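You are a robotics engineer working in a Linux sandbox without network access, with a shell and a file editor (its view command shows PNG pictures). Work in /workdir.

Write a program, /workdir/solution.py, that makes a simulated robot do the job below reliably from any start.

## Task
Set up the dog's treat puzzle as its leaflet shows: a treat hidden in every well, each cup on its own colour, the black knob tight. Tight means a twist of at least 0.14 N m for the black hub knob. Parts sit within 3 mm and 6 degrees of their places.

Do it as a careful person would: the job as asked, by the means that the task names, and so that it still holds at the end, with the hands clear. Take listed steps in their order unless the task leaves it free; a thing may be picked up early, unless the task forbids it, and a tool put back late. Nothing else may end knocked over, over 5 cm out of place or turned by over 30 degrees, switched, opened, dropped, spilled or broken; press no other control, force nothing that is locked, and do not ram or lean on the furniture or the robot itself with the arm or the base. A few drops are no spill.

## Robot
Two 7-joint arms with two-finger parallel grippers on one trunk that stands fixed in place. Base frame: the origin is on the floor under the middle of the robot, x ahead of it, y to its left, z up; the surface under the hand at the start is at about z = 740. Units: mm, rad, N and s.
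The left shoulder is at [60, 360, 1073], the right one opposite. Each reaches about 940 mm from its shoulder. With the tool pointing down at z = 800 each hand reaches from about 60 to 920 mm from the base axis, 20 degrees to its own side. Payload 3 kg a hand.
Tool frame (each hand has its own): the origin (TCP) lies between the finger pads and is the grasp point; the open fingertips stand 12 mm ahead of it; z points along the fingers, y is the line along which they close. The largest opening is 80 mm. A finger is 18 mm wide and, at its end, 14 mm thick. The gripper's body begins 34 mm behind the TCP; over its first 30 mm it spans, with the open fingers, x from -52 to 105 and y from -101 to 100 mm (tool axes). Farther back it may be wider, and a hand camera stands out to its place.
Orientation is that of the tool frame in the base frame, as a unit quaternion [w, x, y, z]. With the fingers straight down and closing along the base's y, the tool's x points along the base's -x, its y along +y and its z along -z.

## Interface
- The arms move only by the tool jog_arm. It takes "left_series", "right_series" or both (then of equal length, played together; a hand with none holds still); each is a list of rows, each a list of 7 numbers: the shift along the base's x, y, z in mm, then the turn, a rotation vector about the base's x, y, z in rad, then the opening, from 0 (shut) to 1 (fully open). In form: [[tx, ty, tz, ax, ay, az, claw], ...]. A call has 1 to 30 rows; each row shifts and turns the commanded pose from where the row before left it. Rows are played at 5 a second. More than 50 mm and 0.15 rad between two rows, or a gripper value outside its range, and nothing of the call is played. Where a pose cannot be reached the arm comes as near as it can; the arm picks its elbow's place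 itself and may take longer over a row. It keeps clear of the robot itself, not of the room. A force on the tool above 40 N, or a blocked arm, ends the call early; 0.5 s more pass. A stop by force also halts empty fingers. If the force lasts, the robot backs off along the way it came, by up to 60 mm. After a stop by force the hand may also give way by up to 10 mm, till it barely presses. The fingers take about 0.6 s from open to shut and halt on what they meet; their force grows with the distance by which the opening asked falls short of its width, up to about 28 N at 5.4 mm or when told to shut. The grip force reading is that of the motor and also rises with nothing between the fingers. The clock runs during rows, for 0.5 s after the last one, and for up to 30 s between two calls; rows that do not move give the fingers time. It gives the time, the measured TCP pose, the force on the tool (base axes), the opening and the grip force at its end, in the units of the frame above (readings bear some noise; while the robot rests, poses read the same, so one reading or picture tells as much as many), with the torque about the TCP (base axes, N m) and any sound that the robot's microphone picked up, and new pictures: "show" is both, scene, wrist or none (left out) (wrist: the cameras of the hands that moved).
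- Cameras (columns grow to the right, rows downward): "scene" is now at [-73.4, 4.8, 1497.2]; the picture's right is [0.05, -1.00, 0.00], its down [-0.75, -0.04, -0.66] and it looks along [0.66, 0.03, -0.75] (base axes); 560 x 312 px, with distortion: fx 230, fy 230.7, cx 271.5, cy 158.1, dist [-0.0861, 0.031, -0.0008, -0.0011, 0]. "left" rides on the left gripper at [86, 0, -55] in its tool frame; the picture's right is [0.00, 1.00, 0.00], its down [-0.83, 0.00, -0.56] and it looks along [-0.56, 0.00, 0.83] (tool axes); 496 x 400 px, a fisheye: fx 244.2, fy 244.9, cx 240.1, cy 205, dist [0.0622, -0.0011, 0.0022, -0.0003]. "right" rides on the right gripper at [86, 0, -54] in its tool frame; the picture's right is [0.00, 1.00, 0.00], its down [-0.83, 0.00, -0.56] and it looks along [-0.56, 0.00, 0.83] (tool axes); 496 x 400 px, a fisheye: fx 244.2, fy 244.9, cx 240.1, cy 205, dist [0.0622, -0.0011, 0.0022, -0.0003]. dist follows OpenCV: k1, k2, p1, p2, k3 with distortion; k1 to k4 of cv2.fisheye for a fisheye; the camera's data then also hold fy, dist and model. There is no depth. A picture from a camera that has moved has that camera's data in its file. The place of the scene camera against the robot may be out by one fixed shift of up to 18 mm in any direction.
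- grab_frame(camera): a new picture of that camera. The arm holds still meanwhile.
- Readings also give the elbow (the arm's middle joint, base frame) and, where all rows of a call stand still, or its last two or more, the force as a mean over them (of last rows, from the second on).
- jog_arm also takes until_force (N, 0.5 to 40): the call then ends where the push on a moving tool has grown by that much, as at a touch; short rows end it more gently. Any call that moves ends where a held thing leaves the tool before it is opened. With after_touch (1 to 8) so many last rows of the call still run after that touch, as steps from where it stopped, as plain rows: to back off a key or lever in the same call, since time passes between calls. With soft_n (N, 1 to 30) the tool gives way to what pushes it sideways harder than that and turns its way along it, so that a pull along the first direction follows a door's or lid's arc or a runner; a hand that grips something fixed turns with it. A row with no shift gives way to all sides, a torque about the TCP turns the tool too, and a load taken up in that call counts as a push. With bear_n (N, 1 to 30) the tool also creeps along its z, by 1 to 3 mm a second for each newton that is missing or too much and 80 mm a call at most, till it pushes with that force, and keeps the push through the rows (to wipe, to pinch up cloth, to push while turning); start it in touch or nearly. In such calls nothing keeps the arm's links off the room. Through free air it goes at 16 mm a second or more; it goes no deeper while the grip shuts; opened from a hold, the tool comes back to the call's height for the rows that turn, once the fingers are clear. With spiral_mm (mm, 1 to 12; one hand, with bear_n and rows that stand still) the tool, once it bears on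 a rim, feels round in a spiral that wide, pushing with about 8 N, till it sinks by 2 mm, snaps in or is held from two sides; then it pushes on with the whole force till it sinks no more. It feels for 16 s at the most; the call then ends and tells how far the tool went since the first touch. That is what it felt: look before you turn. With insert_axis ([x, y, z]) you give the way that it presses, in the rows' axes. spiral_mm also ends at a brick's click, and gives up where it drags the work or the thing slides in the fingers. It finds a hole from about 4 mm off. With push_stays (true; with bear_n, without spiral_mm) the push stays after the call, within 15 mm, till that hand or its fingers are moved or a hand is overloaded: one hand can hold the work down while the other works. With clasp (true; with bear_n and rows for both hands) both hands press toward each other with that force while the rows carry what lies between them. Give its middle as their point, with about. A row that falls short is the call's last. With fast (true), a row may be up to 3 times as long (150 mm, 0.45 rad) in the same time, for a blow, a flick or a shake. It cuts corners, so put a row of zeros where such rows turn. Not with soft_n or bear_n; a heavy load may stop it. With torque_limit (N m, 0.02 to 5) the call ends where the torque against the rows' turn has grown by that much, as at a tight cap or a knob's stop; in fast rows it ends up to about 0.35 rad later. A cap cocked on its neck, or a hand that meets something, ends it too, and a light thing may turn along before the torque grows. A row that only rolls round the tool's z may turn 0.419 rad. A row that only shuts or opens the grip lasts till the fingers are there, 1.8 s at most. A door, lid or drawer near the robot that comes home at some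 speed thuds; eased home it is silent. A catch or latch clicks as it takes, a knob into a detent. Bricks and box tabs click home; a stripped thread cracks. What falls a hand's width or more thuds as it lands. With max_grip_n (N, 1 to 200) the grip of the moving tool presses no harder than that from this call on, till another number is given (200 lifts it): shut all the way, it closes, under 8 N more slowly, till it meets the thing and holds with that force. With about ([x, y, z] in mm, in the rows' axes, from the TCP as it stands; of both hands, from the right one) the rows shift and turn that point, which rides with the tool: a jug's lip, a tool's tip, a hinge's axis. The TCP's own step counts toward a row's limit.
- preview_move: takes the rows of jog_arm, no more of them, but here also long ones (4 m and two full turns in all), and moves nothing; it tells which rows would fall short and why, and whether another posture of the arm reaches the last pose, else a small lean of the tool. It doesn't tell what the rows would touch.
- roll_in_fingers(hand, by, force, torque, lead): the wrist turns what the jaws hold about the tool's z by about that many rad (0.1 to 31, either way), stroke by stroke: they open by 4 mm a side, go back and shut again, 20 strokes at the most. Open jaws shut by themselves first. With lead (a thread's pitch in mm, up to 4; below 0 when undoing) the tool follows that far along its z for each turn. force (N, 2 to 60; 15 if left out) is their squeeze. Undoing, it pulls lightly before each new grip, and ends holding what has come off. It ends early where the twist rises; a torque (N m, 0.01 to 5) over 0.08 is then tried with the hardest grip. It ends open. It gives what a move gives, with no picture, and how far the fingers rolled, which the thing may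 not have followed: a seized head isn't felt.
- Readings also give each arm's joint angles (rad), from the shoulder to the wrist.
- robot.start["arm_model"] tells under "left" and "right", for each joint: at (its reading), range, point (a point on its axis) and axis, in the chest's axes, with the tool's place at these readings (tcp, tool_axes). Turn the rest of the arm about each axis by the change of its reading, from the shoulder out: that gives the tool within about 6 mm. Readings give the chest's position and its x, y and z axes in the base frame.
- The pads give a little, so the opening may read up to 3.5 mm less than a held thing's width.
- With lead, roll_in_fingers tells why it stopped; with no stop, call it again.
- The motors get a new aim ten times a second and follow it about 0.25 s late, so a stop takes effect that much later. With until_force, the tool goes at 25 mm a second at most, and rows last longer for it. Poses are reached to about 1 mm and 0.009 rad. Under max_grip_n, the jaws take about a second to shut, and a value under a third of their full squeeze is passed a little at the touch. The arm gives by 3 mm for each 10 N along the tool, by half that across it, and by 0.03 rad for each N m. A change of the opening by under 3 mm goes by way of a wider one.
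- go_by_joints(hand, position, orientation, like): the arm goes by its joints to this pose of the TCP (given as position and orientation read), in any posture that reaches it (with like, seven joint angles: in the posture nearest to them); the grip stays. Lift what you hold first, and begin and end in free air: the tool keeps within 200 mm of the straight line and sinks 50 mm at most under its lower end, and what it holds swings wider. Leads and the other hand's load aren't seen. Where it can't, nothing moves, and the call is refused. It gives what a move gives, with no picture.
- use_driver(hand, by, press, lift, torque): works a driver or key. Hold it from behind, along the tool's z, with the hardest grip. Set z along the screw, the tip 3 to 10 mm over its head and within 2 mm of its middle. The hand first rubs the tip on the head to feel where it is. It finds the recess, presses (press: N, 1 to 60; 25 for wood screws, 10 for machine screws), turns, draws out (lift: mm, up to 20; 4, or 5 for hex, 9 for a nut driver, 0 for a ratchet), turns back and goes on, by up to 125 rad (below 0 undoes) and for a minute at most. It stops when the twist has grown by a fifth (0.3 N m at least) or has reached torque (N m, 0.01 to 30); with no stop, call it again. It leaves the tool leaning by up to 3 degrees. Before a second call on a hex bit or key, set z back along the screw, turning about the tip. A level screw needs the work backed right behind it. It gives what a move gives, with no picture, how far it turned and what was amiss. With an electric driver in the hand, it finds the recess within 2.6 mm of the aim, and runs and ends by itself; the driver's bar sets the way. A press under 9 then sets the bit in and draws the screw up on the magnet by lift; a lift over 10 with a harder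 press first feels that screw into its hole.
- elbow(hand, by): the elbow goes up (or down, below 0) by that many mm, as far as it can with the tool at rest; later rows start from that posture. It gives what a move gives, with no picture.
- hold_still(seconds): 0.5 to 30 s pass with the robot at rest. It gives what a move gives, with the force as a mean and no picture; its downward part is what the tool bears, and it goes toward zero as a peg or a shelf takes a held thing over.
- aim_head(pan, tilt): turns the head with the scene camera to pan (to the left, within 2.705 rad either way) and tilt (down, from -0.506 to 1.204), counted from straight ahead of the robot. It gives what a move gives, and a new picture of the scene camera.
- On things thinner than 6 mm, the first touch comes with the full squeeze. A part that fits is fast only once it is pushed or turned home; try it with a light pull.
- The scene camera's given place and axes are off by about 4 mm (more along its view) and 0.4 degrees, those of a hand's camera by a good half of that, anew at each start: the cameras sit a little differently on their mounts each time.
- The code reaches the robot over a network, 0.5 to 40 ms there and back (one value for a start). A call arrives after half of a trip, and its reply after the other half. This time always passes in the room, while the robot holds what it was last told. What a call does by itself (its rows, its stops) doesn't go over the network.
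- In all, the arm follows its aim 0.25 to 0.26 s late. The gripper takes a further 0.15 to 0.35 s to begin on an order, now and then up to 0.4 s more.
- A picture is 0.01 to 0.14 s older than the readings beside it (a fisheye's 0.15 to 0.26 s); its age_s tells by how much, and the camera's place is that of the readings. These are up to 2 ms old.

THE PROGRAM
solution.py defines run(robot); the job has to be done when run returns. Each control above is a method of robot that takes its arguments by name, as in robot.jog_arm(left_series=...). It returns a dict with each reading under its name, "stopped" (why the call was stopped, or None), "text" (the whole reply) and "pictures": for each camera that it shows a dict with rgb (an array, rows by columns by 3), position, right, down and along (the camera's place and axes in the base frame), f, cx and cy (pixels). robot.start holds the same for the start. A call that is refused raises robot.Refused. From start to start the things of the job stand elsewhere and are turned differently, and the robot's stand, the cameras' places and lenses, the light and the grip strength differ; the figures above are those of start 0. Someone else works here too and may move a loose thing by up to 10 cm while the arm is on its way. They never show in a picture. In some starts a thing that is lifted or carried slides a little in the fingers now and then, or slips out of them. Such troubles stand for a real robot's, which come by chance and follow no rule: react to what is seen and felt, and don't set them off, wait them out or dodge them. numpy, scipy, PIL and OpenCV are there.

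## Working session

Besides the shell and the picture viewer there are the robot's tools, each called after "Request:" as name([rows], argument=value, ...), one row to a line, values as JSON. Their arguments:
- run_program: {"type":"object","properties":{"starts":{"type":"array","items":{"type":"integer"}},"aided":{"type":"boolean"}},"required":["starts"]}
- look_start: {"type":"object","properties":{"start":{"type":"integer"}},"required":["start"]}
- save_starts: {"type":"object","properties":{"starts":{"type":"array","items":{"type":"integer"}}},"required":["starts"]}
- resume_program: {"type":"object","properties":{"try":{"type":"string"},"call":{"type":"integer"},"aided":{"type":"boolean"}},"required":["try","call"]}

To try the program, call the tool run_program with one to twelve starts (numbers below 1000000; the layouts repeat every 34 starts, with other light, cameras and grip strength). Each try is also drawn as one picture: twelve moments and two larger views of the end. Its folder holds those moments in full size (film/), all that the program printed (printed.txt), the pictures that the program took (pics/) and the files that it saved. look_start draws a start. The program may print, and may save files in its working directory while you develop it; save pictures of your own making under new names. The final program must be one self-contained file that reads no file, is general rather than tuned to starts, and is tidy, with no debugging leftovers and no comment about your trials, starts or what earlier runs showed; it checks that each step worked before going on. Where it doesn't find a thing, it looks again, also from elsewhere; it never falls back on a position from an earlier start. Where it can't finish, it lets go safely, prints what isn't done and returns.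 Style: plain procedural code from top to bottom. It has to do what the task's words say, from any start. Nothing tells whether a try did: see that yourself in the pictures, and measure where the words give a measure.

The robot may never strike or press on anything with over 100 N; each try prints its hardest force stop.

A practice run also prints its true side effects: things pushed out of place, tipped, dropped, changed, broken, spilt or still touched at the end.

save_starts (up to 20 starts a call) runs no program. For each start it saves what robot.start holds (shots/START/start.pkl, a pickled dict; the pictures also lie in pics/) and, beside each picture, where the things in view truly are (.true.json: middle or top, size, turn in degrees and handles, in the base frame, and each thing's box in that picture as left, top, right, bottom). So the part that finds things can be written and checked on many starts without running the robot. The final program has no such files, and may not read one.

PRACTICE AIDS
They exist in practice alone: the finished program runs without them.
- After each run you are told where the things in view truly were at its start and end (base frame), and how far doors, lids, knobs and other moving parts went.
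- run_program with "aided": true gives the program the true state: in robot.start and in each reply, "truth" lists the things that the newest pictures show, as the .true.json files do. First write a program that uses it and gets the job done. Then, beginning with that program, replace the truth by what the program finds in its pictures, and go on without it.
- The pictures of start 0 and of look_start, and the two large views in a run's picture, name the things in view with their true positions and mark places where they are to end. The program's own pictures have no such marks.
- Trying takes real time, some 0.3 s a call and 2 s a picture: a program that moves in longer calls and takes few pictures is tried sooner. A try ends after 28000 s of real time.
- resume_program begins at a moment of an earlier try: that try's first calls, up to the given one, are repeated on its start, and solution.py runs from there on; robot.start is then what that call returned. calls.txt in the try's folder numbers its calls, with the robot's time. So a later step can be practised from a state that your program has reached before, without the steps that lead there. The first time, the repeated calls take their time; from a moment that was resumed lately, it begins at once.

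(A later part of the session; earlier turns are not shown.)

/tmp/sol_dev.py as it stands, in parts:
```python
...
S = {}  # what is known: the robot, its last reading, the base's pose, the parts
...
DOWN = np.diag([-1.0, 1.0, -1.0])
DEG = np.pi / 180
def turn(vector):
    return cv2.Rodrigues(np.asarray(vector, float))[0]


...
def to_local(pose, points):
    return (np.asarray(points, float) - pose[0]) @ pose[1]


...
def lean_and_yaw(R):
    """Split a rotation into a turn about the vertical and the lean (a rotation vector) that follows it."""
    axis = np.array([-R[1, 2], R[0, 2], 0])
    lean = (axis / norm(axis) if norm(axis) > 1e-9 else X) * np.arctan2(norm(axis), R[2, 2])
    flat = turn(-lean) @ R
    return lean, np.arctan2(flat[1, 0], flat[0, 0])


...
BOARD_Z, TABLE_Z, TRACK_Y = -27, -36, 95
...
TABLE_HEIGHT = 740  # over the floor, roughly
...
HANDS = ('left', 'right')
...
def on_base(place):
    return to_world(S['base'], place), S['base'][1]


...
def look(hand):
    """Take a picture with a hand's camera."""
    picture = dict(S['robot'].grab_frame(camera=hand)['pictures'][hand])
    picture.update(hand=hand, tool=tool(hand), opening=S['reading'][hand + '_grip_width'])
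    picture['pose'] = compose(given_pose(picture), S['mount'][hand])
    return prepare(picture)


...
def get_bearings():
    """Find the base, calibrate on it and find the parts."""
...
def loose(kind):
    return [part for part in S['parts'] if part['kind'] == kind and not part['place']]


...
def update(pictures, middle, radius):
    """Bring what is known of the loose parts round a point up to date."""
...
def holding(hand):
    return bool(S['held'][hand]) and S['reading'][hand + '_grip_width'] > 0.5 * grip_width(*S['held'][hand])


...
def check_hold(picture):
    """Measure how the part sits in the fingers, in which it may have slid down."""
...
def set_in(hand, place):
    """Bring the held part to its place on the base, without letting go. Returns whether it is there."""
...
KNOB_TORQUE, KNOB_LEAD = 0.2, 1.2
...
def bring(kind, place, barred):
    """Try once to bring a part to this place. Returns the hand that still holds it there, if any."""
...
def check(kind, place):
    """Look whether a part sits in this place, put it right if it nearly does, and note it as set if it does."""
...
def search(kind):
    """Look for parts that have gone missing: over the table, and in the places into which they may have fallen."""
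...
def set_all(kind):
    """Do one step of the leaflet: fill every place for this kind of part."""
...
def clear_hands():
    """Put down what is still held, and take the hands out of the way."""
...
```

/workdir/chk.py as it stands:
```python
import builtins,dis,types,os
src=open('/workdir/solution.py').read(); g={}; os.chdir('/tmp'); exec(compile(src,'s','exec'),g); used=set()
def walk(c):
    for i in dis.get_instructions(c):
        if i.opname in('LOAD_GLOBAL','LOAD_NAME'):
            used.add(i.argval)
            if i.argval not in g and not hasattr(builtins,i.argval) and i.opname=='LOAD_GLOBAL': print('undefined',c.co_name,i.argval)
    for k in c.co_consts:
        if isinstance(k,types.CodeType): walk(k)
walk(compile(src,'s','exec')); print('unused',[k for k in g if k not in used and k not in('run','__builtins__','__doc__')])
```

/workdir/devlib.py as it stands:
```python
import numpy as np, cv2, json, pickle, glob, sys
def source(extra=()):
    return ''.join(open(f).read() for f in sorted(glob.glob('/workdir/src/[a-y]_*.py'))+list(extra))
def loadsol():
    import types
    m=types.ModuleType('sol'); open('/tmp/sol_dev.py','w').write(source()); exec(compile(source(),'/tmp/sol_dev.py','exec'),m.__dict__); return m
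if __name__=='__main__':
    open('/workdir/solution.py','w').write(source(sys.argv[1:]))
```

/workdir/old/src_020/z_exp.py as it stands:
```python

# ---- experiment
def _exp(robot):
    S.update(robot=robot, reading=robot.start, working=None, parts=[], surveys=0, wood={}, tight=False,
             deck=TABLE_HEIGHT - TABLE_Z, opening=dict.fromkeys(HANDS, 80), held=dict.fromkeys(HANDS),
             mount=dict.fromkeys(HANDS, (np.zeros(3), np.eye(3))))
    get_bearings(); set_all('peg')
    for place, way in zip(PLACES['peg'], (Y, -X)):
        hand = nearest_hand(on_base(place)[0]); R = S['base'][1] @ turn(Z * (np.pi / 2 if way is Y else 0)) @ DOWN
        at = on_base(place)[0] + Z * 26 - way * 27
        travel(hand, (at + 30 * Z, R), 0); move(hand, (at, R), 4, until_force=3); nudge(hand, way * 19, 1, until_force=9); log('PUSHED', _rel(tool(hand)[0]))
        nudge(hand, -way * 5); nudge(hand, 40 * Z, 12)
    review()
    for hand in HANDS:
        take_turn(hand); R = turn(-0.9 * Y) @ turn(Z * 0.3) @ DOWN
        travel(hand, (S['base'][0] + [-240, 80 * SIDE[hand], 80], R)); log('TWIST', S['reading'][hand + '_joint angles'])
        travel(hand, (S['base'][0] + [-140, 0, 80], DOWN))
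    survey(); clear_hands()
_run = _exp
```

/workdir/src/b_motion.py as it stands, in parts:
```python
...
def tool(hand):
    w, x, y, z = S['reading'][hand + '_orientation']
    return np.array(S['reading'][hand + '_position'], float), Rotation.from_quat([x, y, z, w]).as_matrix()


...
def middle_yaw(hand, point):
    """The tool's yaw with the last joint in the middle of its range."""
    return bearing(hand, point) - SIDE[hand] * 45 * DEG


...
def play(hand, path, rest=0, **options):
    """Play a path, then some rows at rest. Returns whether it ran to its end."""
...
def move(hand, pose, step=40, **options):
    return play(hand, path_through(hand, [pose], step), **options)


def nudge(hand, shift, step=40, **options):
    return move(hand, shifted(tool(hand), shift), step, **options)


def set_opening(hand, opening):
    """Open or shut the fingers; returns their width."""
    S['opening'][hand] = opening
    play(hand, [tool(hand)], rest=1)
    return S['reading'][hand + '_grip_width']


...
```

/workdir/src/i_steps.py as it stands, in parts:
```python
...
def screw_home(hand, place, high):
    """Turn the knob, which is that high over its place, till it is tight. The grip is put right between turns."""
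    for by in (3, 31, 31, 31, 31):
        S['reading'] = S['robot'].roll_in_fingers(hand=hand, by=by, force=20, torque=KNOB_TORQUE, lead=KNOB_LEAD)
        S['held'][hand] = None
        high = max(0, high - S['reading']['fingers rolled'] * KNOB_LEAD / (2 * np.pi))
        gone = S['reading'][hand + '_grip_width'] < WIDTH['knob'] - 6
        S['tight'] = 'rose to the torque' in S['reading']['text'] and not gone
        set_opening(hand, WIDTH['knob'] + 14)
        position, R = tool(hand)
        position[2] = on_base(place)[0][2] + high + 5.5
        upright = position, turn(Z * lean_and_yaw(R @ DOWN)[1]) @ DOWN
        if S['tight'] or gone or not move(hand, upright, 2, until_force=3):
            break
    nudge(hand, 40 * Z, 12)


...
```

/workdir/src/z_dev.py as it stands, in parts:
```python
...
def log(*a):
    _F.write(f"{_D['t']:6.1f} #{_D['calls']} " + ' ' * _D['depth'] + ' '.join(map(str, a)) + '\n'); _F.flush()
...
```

```bash
cd /workdir && cat src/z_exp.py; for r in runs/024_* runs/020_* runs/019_*; do n=$(grep -n "screw_home" $r/log.txt | head -1 | cut -d: -f1); [ -z "$n" ] && continue; echo "$(basename $r) $(head -$n $r/log.txt | grep check_hold | tail -1 | sed -E 's/.*check_hold -> //; s/ +/ /g' | cut -c1-75) | $(head -$n $r/log.txt | grep 'lower ->' | tail -1 | sed -E 's/.*lower -> //; s/ +/ /g') | $(tail -n +$n $r/log.txt | grep roll_in | head -1 | sed -E 's/.*1.2\} //; s/ F .* w / w/; s/ +/ /g; s/fingers rolled//' | cut -c1-70)"; done
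```

```text
# ---- experiment
def _invert(kind):
    part = loose(kind)[0]; goal = on_base(open_places(kind)[0])
    plan = fetch(kind, goal, [])
    if not plan or plan['relay']: return log('no plan')
    hand = plan['hand']; hold = S['held'][hand][1]
    keep = PADS_AT[kind], SHAPE[kind], SLANT[kind]
    PADS_AT[kind] = -UNDERSIDE[kind]; SLANT[kind] = 0
    SHAPE[kind] = [(p[0] * [-1, 1, -1], p[1]) for p in SHAPE[kind]]
    gw = globals()['grip_width']
    globals()['grip_width'] = lambda k, h: gw(k, h) if k not in ('peg', 'cover') else 23 if k == 'peg' else (18 if h[1][2, 2] > 0 else round(np.ptp(to_world(h, SHAPE[k][0][0])[:, 1])))
    marks = MARKS[kind]; MARKS[kind] = [(marks[0][0], SHAPE[kind], 1)]
    S['held'][hand] = kind, (hold[0], hold[1] @ DOWN)
    hand = turn_over(hand)
    around = surroundings()
    spots = [resting(kind, p, np.eye(3)) for p in bare_points(kind, tool(hand)[0], goal, around)]
    for spot in spots:
        if holding(hand): put_aside(hand, spot, [0])
    PADS_AT[kind], SHAPE[kind], SLANT[kind] = keep; MARKS[kind] = marks; globals()['grip_width'] = gw
def _exp(robot):
    S.update(robot=robot, reading=robot.start, working=None, parts=[], surveys=0, wood={}, tight=False,
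             deck=TABLE_HEIGHT - TABLE_Z, opening=dict.fromkeys(HANDS, 80), held=dict.fromkeys(HANDS),
             mount=dict.fromkeys(HANDS, (np.zeros(3), np.eye(3))))
    get_bearings()
    for kind in ('cover', 'peg', 'knob', 'green', 'red'):
        _invert(kind); set_all(kind)
    clear_hands()
_run = _exp
024_start175 ([-0.6 -0.3 7.3] l0 y60.0) pitch-0.3 err[ 0.7 0.1 -0.4] t0 y-98.0 [79] [73] | -0.5 ([ 0.1 -1.1 37. ] l0 y15.2) xy[0.2 0.7] | [-0.4 0. 42.9] w44.6 | None : 3.002 / strokes: 3
024_start179 ([0.7 0.4 8. ] l0 y0.0) pitch-0.4 err[ 0.3 0.6 -0.1] t1 y59.0 [71] [70] [70 | -0.5 ([-0. 0.5 37. ] l0 y-60.5) xy[-0.6 0.5] | [-0.8 0.6 44.1] w44.4 | None : 3.002 / strokes: 3
024_start182 ([-0.5 -0.1 6.7] l0 y-105.0) pitch-0.2 err[-0.1 0.1 -0.1] t1 y-15.0 [56] [5 | 0.0 ([-0.2 -1.9 37. ] l0 y30.6) xy[-0.3 0.5] | [-0.5 -1.9 42.9] w44.4 | None : 3.002 / strokes: 3
024_start185 ([0.8 0.2 7.4] l0 y15.0) pitch-0.3 err[ 0. -0.5 -1.5] t1 y150.0 [85] [84] [ | -0.9 ([-0.9 0.2 37. ] l0 y-75.2) xy[ 0.7 -0.2] | [-2.2 0. 49.6] w44.0 | None : 3.002 / strokes: 2
024_start187 ([-0.2 0.3 7.2] l0 y-105.0) pitch0.0 err[-0.3 0.7 -0.3] t0 y-149.0 [51] [57 | -0.2 ([-0. 0.3 37. ] l0 y29.9) xy[0.4 0.5] | [-0.1 0.1 43.6] w43.8 | None : 3.002 / strokes: 3
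024_start188 ([-0.1 -0.1 7.7] l0 y-90.0) pitch-0.2 err[-0.1 0.3 -0.8] t0 y-166.0 [67] [4 | -0.5 ([-0.4 0. 37. ] l0 y14.9) xy[ 0.4 -0.2] | [-0.1 0.3 43.2] w45.8 | None : 3.002 / strokes: 3
024_start190 ([0.2 0.1 7.3] l0 y60.0) pitch-0.3 err[-0. -0.2 0.6] t0 y7.0 [64] [69] [70] | 0.2 ([-1.3 -0.1 37. ] l0 y15.3) xy[0.2 0.1] | [-0.9 0.4 44. ] w43.2 | None : 3.002 / strokes: 3
024_start199 ([-0.3 -0. 7.3] l0 y-90.0) pitch-0.4 err[ 0.4 -0.1 -1. ] t1 y-9.0 [79] [70] | 2.3 ([-0. -0.2 37. ] l0 y30.1) xy[ 0.8 -0.7] | [ 0.2 0. 45.2] w45.6 | None : 3.002 / strokes: 3
024_start200 ([-0.1 0.2 7.4] l0 y60.0) pitch-0.2 err[-0. 0.4 -0.7] t1 y-10.0 [85] [87] [ | -0.3 ([ 0.1 0.3 37. ] l0 y15.2) xy[ 0. -0.2] | [-0.2 -0.6 43.6] w45.8 | None : 3.002 / strokes: 3
024_start201 ([-0.6 -0.1 6.8] l0 y-90.0) pitch-0.3 err[ 0.6 -0.7 -0.1] t1 y-93.0 [82] [8 | -0.1 ([-0.2 0.1 37. ] l0 y14.8) xy[ 0.2 -0.6] | [ 0. 0.6 43.2] w43.1 | None : 3.002 / strokes: 3
024_start204 ([-0.9 -0. 7.1] l0 y-90.0) pitch-0.2 err[ 0.4 -0.3 -0.8] t0 y18.0 [62] [64] | -0.4 ([ 0.1 -0. 37. ] l0 y15.0) xy[-0.3 0. ] | [-0.8 0.5 43.7] w44.8 | None : 3.002 / strokes: 3
024_start206 ([-0. 0.3 7.6] l0 y75.0) pitch-0.2 err[-0.7 -0.1 0. ] t0 y-115.0 [66] [65]  | -0.3 ([-1.5 -0.3 37. ] l0 y0.1) xy[-0.6 -0.6] | [-5.2 -1.8 47.7] w0.1 | STOP : 2.793 / strokes: 2 / stopped: the grip 
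020_start139 ([-1.6 0.3 7.7] l0 y-90.0) pitch-0.5 err[ 0.4 -1.2 -1.1] t0 y-84.0 [59] [81 | -0.8 ([ 0. 0.2 37. ] l0 y14.9) xy[-0.2 -0.9] | [-0.9 0.4 43.7] w45.3 | None stops so far: 1, the hardest at 40 N / : 
020_start140 ([0.6 0.4 7. ] l0 y-105.0) pitch-0.2 err[ 0.1 0. -0.1] t0 y-91.0 [67] [67]  | 0.0 ([-1.4 -2. 37. ] l0 y30.3) xy[-0.2 0.1] | [-1.9 -2.1 43.3] w44.3 | None : 3.002 / strokes: 3
020_start142 ([-0.2 0.1 7.5] l0 y-120.0) pitch-0.4 err[ 0.6 -0.1 0.1] t1 y35.0 [75] [79] | 0.6 ([-0.1 -0.2 37. ] l0 y44.9) xy[-0.6 0.2] | [-1. -0.2 44. ] w43.1 | None : 3.002 / strokes: 3
020_start144 ([-1. -0.2 7.2] l0 y-90.0) pitch-0.2 err[-0.3 -1.4 -0.4] t0 y89.0 [48] [61] | -0.4 ([-0.3 0.1 37. ] l0 y15.0) xy[ 0.9 -0.8] | [ 0.9 1.1 43.2] w44.2 | None : 3.002 / strokes: 3
020_start146 ([-0.3 -0.2 7.2] l0 y-90.0) pitch-0.4 err[ 0.1 -0.9 -1.3] t0 y-147.0 [84] [ | -0.7 ([ 0.2 0.1 37. ] l0 y30.0) xy[ 0.3 -0.1] | [ 0.8 0.7 42.8] w45.5 | None : 3.002 / strokes: 2
020_start147 ([-0.2 0. 7.4] l0 y-90.0) pitch-0.1 err[ 0.9 -0.3 -0.8] t0 y-159.0 [66] [71 | -0.7 ([-0.1 0.3 37. ] l0 y15.0) xy[-0.3 -0.5] | [-0.5 0.4 43.4] w44.5 | None : 3.002 / strokes: 3
020_start148 ([-1.9 0.3 7.1] l0 y-105.0) pitch-0.5 err[ 1. -1.6 -1.2] t0 y-16.0 [54] [86 | -0.8 ([-0.6 0.4 37. ] l0 y29.9) xy[ 0.8 -1.5] | [-3.2 5.4 45.7] w0.0 | STOP : 2.967 / strokes: 2 / stopped: the grip s
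020_start149 ([-0.5 0.5 6.7] l0 y-90.0) pitch-0.2 err[0.6 0.1 0.2] t0 y17.0 [72] [72] [7 | -0.1 ([-0.2 0.4 37. ] l0 y14.8) xy[ 0.1 -0.1] | [-0.9 0.2 43.2] w45.3 | None : 3.002 / strokes: 3
020_start152 ([-0.4 -0.2 7.2] l0 y-180.0) pitch-0.2 err[-0.5 -0.1 -0.8] t0 y-36.0 [83] [ | -0.3 ([-0.5 -0.1 37. ] l0 y104.9) xy[ 0.4 -0.2] | [-0.9 0. 43.3] w45.2 | None : 3.002 / strokes: 3
020_start160 ([0.6 0.3 7.3] l0 y45.0) pitch-0.3 err[ 0.3 0.4 -0.9] t0 y-12.0 [86] [85] [ | -0.4 ([-0.1 0.6 37. ] l0 y30.1) xy[-0.5 0.1] | [-0.3 -0.2 43.5] w45.0 | None : 3.002 / strokes: 3
020_start162 ([ 0.3 -0.3 6.7] l0 y-90.0) pitch-0.3 err[-0.4 0.4 -0.8] t0 y-18.0 [91] [92 | -0.6 ([-0.4 0. 37. ] l0 y29.9) xy[ 0.3 -0.2] | [ 0.2 -0.2 42.7] w45.5 | None : 3.002 / strokes: 3
```

```bash
cd /workdir && cp -r src old/src_024 && cat > src/z_exp.py <<'EOF'
# ---- experiment
def _knob_truth(hand):
    look(hand)
    T = [t for t in _D['truth'] or [] if 'knob' in t['name'] and 'centre' in t]
    return (f"{np.array(T[0]['centre']) - S['base'][0]} t{T[0]['tilt']} y{T[0]['yaw']}" if T else 'unseen')
def _st(hand, what):
    r = S['reading']
    log('EXP', what, 'tcp', to_local(S['base'], tool(hand)[0]), 'yaw', round(lean_and_yaw(tool(hand)[1] @ DOWN)[1] / DEG), 'lean', round(norm(lean_and_yaw(tool(hand)[1] @ DOWN)[0]) / DEG, 1), 'F', r[hand + '_ft_force'], 'T', r[hand + '_wrist_torque'], 'w', r[hand + '_grip_width'], 'knob', _knob_truth(hand))
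def _exp(robot):
    S.update(robot=robot, reading=robot.start, working=None, parts=[], surveys=0, wood={}, tight=False,
             deck=TABLE_HEIGHT - TABLE_Z, opening=dict.fromkeys(HANDS, 80), held=dict.fromkeys(HANDS),
             mount=dict.fromkeys(HANDS, (np.zeros(3), np.eye(3))))
    get_bearings()
    set_all('wheel')
    rng = np.random.default_rng(int(S['base'][0][0] * 10))
    hand = None
    for trial in range(12):
        a = rng.uniform(0, 6.28); off = np.array([np.cos(a), np.sin(a), 0]) * (0, 1.0, 1.8)[trial % 3]
        place = np.array([0, 0, 37.0]) + off
        for _ in range(6):
            if hand and holding(hand) and set_in(hand, place): break
            if hand and holding(hand): continue
            if not loose('knob'): search('knob')
            hand = bring('knob', place, [])
            if hand: break
        else: return
        hold = S['held'][hand]
        _st(hand, f'TRIAL {trial} off {off} lowered')
        if trial // 3 % 2:
            here = tool(hand)
            play(hand, [(here[0], turn(-Z * a) @ here[1]) for a in np.arange(0, 1.81, 0.3)], bear_n=4)
            _st(hand, 'turned')
            nudge(hand, 3 * Z, 0.5, until_force=3)
            _st(hand, 'pulled')
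            if not S['reading']['stopped']: nudge(hand, -5 * Z, 0.5, until_force=3)
        S['reading'] = S['robot'].roll_in_fingers(hand=hand, by=3, force=20, torque=KNOB_TORQUE, lead=KNOB_LEAD)
        _st(hand, 'rolled')
        if S['reading'][hand + '_grip_width'] < 20:
            S['held'][hand] = None; set_opening(hand, 44); nudge(hand, 40 * Z, 12); check('knob', (0, 0, 30)); hand = None
            continue
        S['opening'][hand] = 44
        move(hand, (on_base((0, 0, 42.5))[0], turn(Z * middle_yaw(hand, tool(hand)[0])) @ DOWN), 2)
        for _ in range(3):
            S['reading'] = S['robot'].roll_in_fingers(hand=hand, by=-12, force=20, lead=-KNOB_LEAD)
            if 25 < S['reading'][hand + '_grip_width'] < 31: break
        S['opening'][hand] = 0
        _st(hand, 'undone')
        nudge(hand, 20 * Z, 2, until_force=8)
        S['held'][hand] = hold
        check_hold(look(hand))
    clear_hands()
_run = _exp
EOF
python3 devlib.py src/z_dev.py src/z_exp.py && python3 chk.py
```

```text
unused ['_kind']
```

Request:
run_program(starts=[206,148,185], aided=true)

```text
start 206: the program ran to its end; ended at 1204 s after 497 calls; force stops 0; side effects: none; picture: runs/025_start206/film.png
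truly, at the start (base frame, mm): liver treat middle [562.0, -86.0, 757.0], turned 64.0 degrees; liver treat middle [542.0, 286.0, 757.0], turned -27.0 degrees; liver treat middle [575.0, -179.0, 757.0], turned -1.0 degrees; liver treat middle [572.0, -290.0, 757.0], turned -45.0 degrees; liver treat middle [433.0, 122.0, 748.0], turned 166.0 degrees; liver treat middle [559.0, 53.0, 757.0], turned 92.0 degrees; liver treat middle [449.0, 45.0, 748.0], turned 138.0 degrees; red hiding cup middle [539.0, -17.0, 766.0], turned 45.0 degrees; yellow hiding cup middle [770.0, -228.0, 766.0], turned -90.0 degrees; green hiding cup middle [770.0, -303.0, 766.0], turned -90.0 degrees; orange sliding cover middle [535.0, 228.0, 764.0], turned -179.0 degrees; white locking peg middle [828.0, -363.0, 762.0], turned -15.0 degrees; orange sliding cover middle [535.0, 368.0, 764.0], turned 27.0 degrees; white locking peg middle [496.0, -150.0, 762.0], turned -39.0 degrees; purple spinner wheel middle [760.0, 302.0, 759.0], turned -90.0 degrees; black hub knob middle [845.0, -207.0, 756.0], turned 174.0 degrees
truly, at the end (base frame, mm): liver treat middle [562.0, -86.0, 757.0], turned 64.0 degrees; liver treat middle [542.0, 286.0, 757.0], turned -27.0 degrees; liver treat middle [575.0, -179.0, 757.0], turned -1.0 degrees; liver treat middle [572.0, -290.0, 757.0], turned -45.0 degrees; liver treat middle [433.0, 122.0, 748.0], turned 166.0 degrees; liver treat middle [559.0, 53.0, 757.0], turned 92.0 degrees; liver treat middle [449.0, 45.0, 748.0], turned 138.0 degrees; red hiding cup middle [539.0, -17.0, 766.0], turned 45.0 degrees; yellow hiding cup middle [770.0, -228.0, 766.0], turned -90.0 degrees; green hiding cup middle [770.0, -303.0, 766.0], turned -90.0 degrees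; orange sliding cover middle [535.0, 228.0, 764.0], turned -179.0 degrees; white locking peg middle [828.0, -363.0, 762.0], turned -15.0 degrees; orange sliding cover middle [535.0, 368.0, 764.0], turned 27.0 degrees; white locking peg middle [496.0, -150.0, 762.0], turned -39.0 degrees; purple spinner wheel middle [700.0, 52.0, 786.0], turned -89.0 degrees; black hub knob middle [700.0, 53.0, 813.0], turned -138.0 degrees

start 148: the program ran to its end; ended at 928 s after 343 calls; force stops 0; side effects: none; picture: runs/025_start148/film.png
truly, at the start (base frame, mm): liver treat middle [514.0, 55.0, 757.0], turned 174.0 degrees; liver treat middle [556.0, 55.0, 757.0], turned -61.0 degrees; liver treat middle [444.0, 76.0, 748.0], turned 140.0 degrees; liver treat middle [450.0, 146.0, 748.0], turned 168.0 degrees; liver treat middle [527.0, -220.0, 757.0], turned 90.0 degrees; liver treat middle [563.0, -303.0, 757.0], turned 120.0 degrees; liver treat middle [468.0, -163.0, 748.0], turned -14.0 degrees; red hiding cup middle [770.0, -203.0, 766.0], turned -90.0 degrees; yellow hiding cup middle [900.0, -305.0, 757.0], turned 63.0 degrees; green hiding cup middle [513.0, -286.0, 766.0], turned 1.0 degrees; orange sliding cover middle [428.0, -1.0, 755.0], turned -155.0 degrees; white locking peg middle [675.0, -213.0, 771.0], turned -90.0 degrees; orange sliding cover middle [503.0, 267.0, 762.0], turned -177.0 degrees; white locking peg middle [545.0, -73.0, 771.0], turned 61.0 degrees; purple spinner wheel middle [760.0, 252.0, 759.0], turned -90.0 degrees; black hub knob middle [408.0, -133.0, 749.0], turned -46.0 degrees
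truly, at the end (base frame, mm): liver treat middle [514.0, 55.0, 757.0], turned 174.0 degrees; liver treat middle [556.0, 55.0, 757.0], turned -60.0 degrees; liver treat middle [444.0, 76.0, 748.0], turned 140.0 degrees; liver treat middle [450.0, 146.0, 748.0], turned 168.0 degrees; liver treat middle [527.0, -220.0, 757.0], turned 90.0 degrees; liver treat middle [563.0, -303.0, 757.0], turned 120.0 degrees; liver treat middle [468.0, -163.0, 748.0], turned -14.0 degrees; red hiding cup middle [770.0, -203.0, 766.0], turned -90.0 degrees; yellow hiding cup middle [900.0, -305.0, 757.0], turned 63.0 degrees; green hiding cup middle [513.0, -286.0, 766.0], turned 1.0 degrees; orange sliding cover middle [428.0, -1.0, 755.0], turned -155.0 degrees; white locking peg middle [675.0, -213.0, 771.0], turned -90.0 degrees; orange sliding cover middle [499.0, 267.0, 761.0], turned -180.0 degrees; white locking peg middle [545.0, -73.0, 771.0], turned 61.0 degrees; purple spinner wheel middle [702.0, 8.0, 786.0], turned -91.0 degrees; black hub knob middle [702.0, 8.0, 813.0], turned 138.0 degrees

start 185: the program ran to its end; ended at 1026 s after 335 calls; force stops 0; side effects: none; picture: runs/025_start185/film.png
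truly, at the start (base frame, mm): liver treat middle [441.0, 121.0, 748.0], turned -99.0 degrees; liver treat middle [534.0, 333.0, 757.0], turned -137.0 degrees; liver treat middle [558.0, -114.0, 757.0], turned -65.0 degrees; liver treat middle [459.0, -28.0, 748.0], turned -121.0 degrees; liver treat middle [573.0, -217.0, 757.0], turned -82.0 degrees; liver treat middle [496.0, -176.0, 748.0], turned 24.0 degrees; liver treat middle [471.0, 54.0, 748.0], turned -124.0 degrees; red hiding cup middle [770.0, -103.0, 766.0], turned -90.0 degrees; yellow hiding cup middle [921.0, -208.0, 757.0], turned 95.0 degrees; green hiding cup middle [854.0, -164.0, 763.0], turned 167.0 degrees; orange sliding cover middle [395.0, 265.0, 755.0], turned -158.0 degrees; white locking peg middle [675.0, -113.0, 771.0], turned -90.0 degrees; orange sliding cover middle [635.0, 397.0, 764.0], turned -90.0 degrees; white locking peg middle [520.0, -222.0, 771.0], turned 45.0 degrees; purple spinner wheel middle [502.0, 213.0, 758.0], turned -156.0 degrees; black hub knob middle [500.0, -111.0, 754.0], turned 50.0 degrees
truly, at the end (base frame, mm): liver treat middle [441.0, 121.0, 748.0], turned -99.0 degrees; liver treat middle [534.0, 333.0, 757.0], turned -137.0 degrees; liver treat middle [558.0, -114.0, 757.0], turned -65.0 degrees; liver treat middle [459.0, -28.0, 748.0], turned -121.0 degrees; liver treat middle [573.0, -217.0, 757.0], turned -82.0 degrees; liver treat middle [496.0, -176.0, 748.0], turned 24.0 degrees; liver treat middle [471.0, 54.0, 748.0], turned -124.0 degrees; red hiding cup middle [770.0, -103.0, 766.0], turned -90.0 degrees; yellow hiding cup middle [921.0, -208.0, 757.0], turned 95.0 degrees; green hiding cup middle [856.0, -164.0, 762.0], turned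 165.0 degrees; orange sliding cover middle [395.0, 265.0, 755.0], turned -158.0 degrees; white locking peg middle [675.0, -113.0, 771.0], turned -90.0 degrees; orange sliding cover middle [635.0, 397.0, 764.0], turned -90.0 degrees; white locking peg middle [520.0, -222.0, 771.0], turned 45.0 degrees; purple spinner wheel middle [697.0, 110.0, 786.0], turned -85.0 degrees; black hub knob middle [697.0, 110.0, 813.0], turned -107.0 degrees
```

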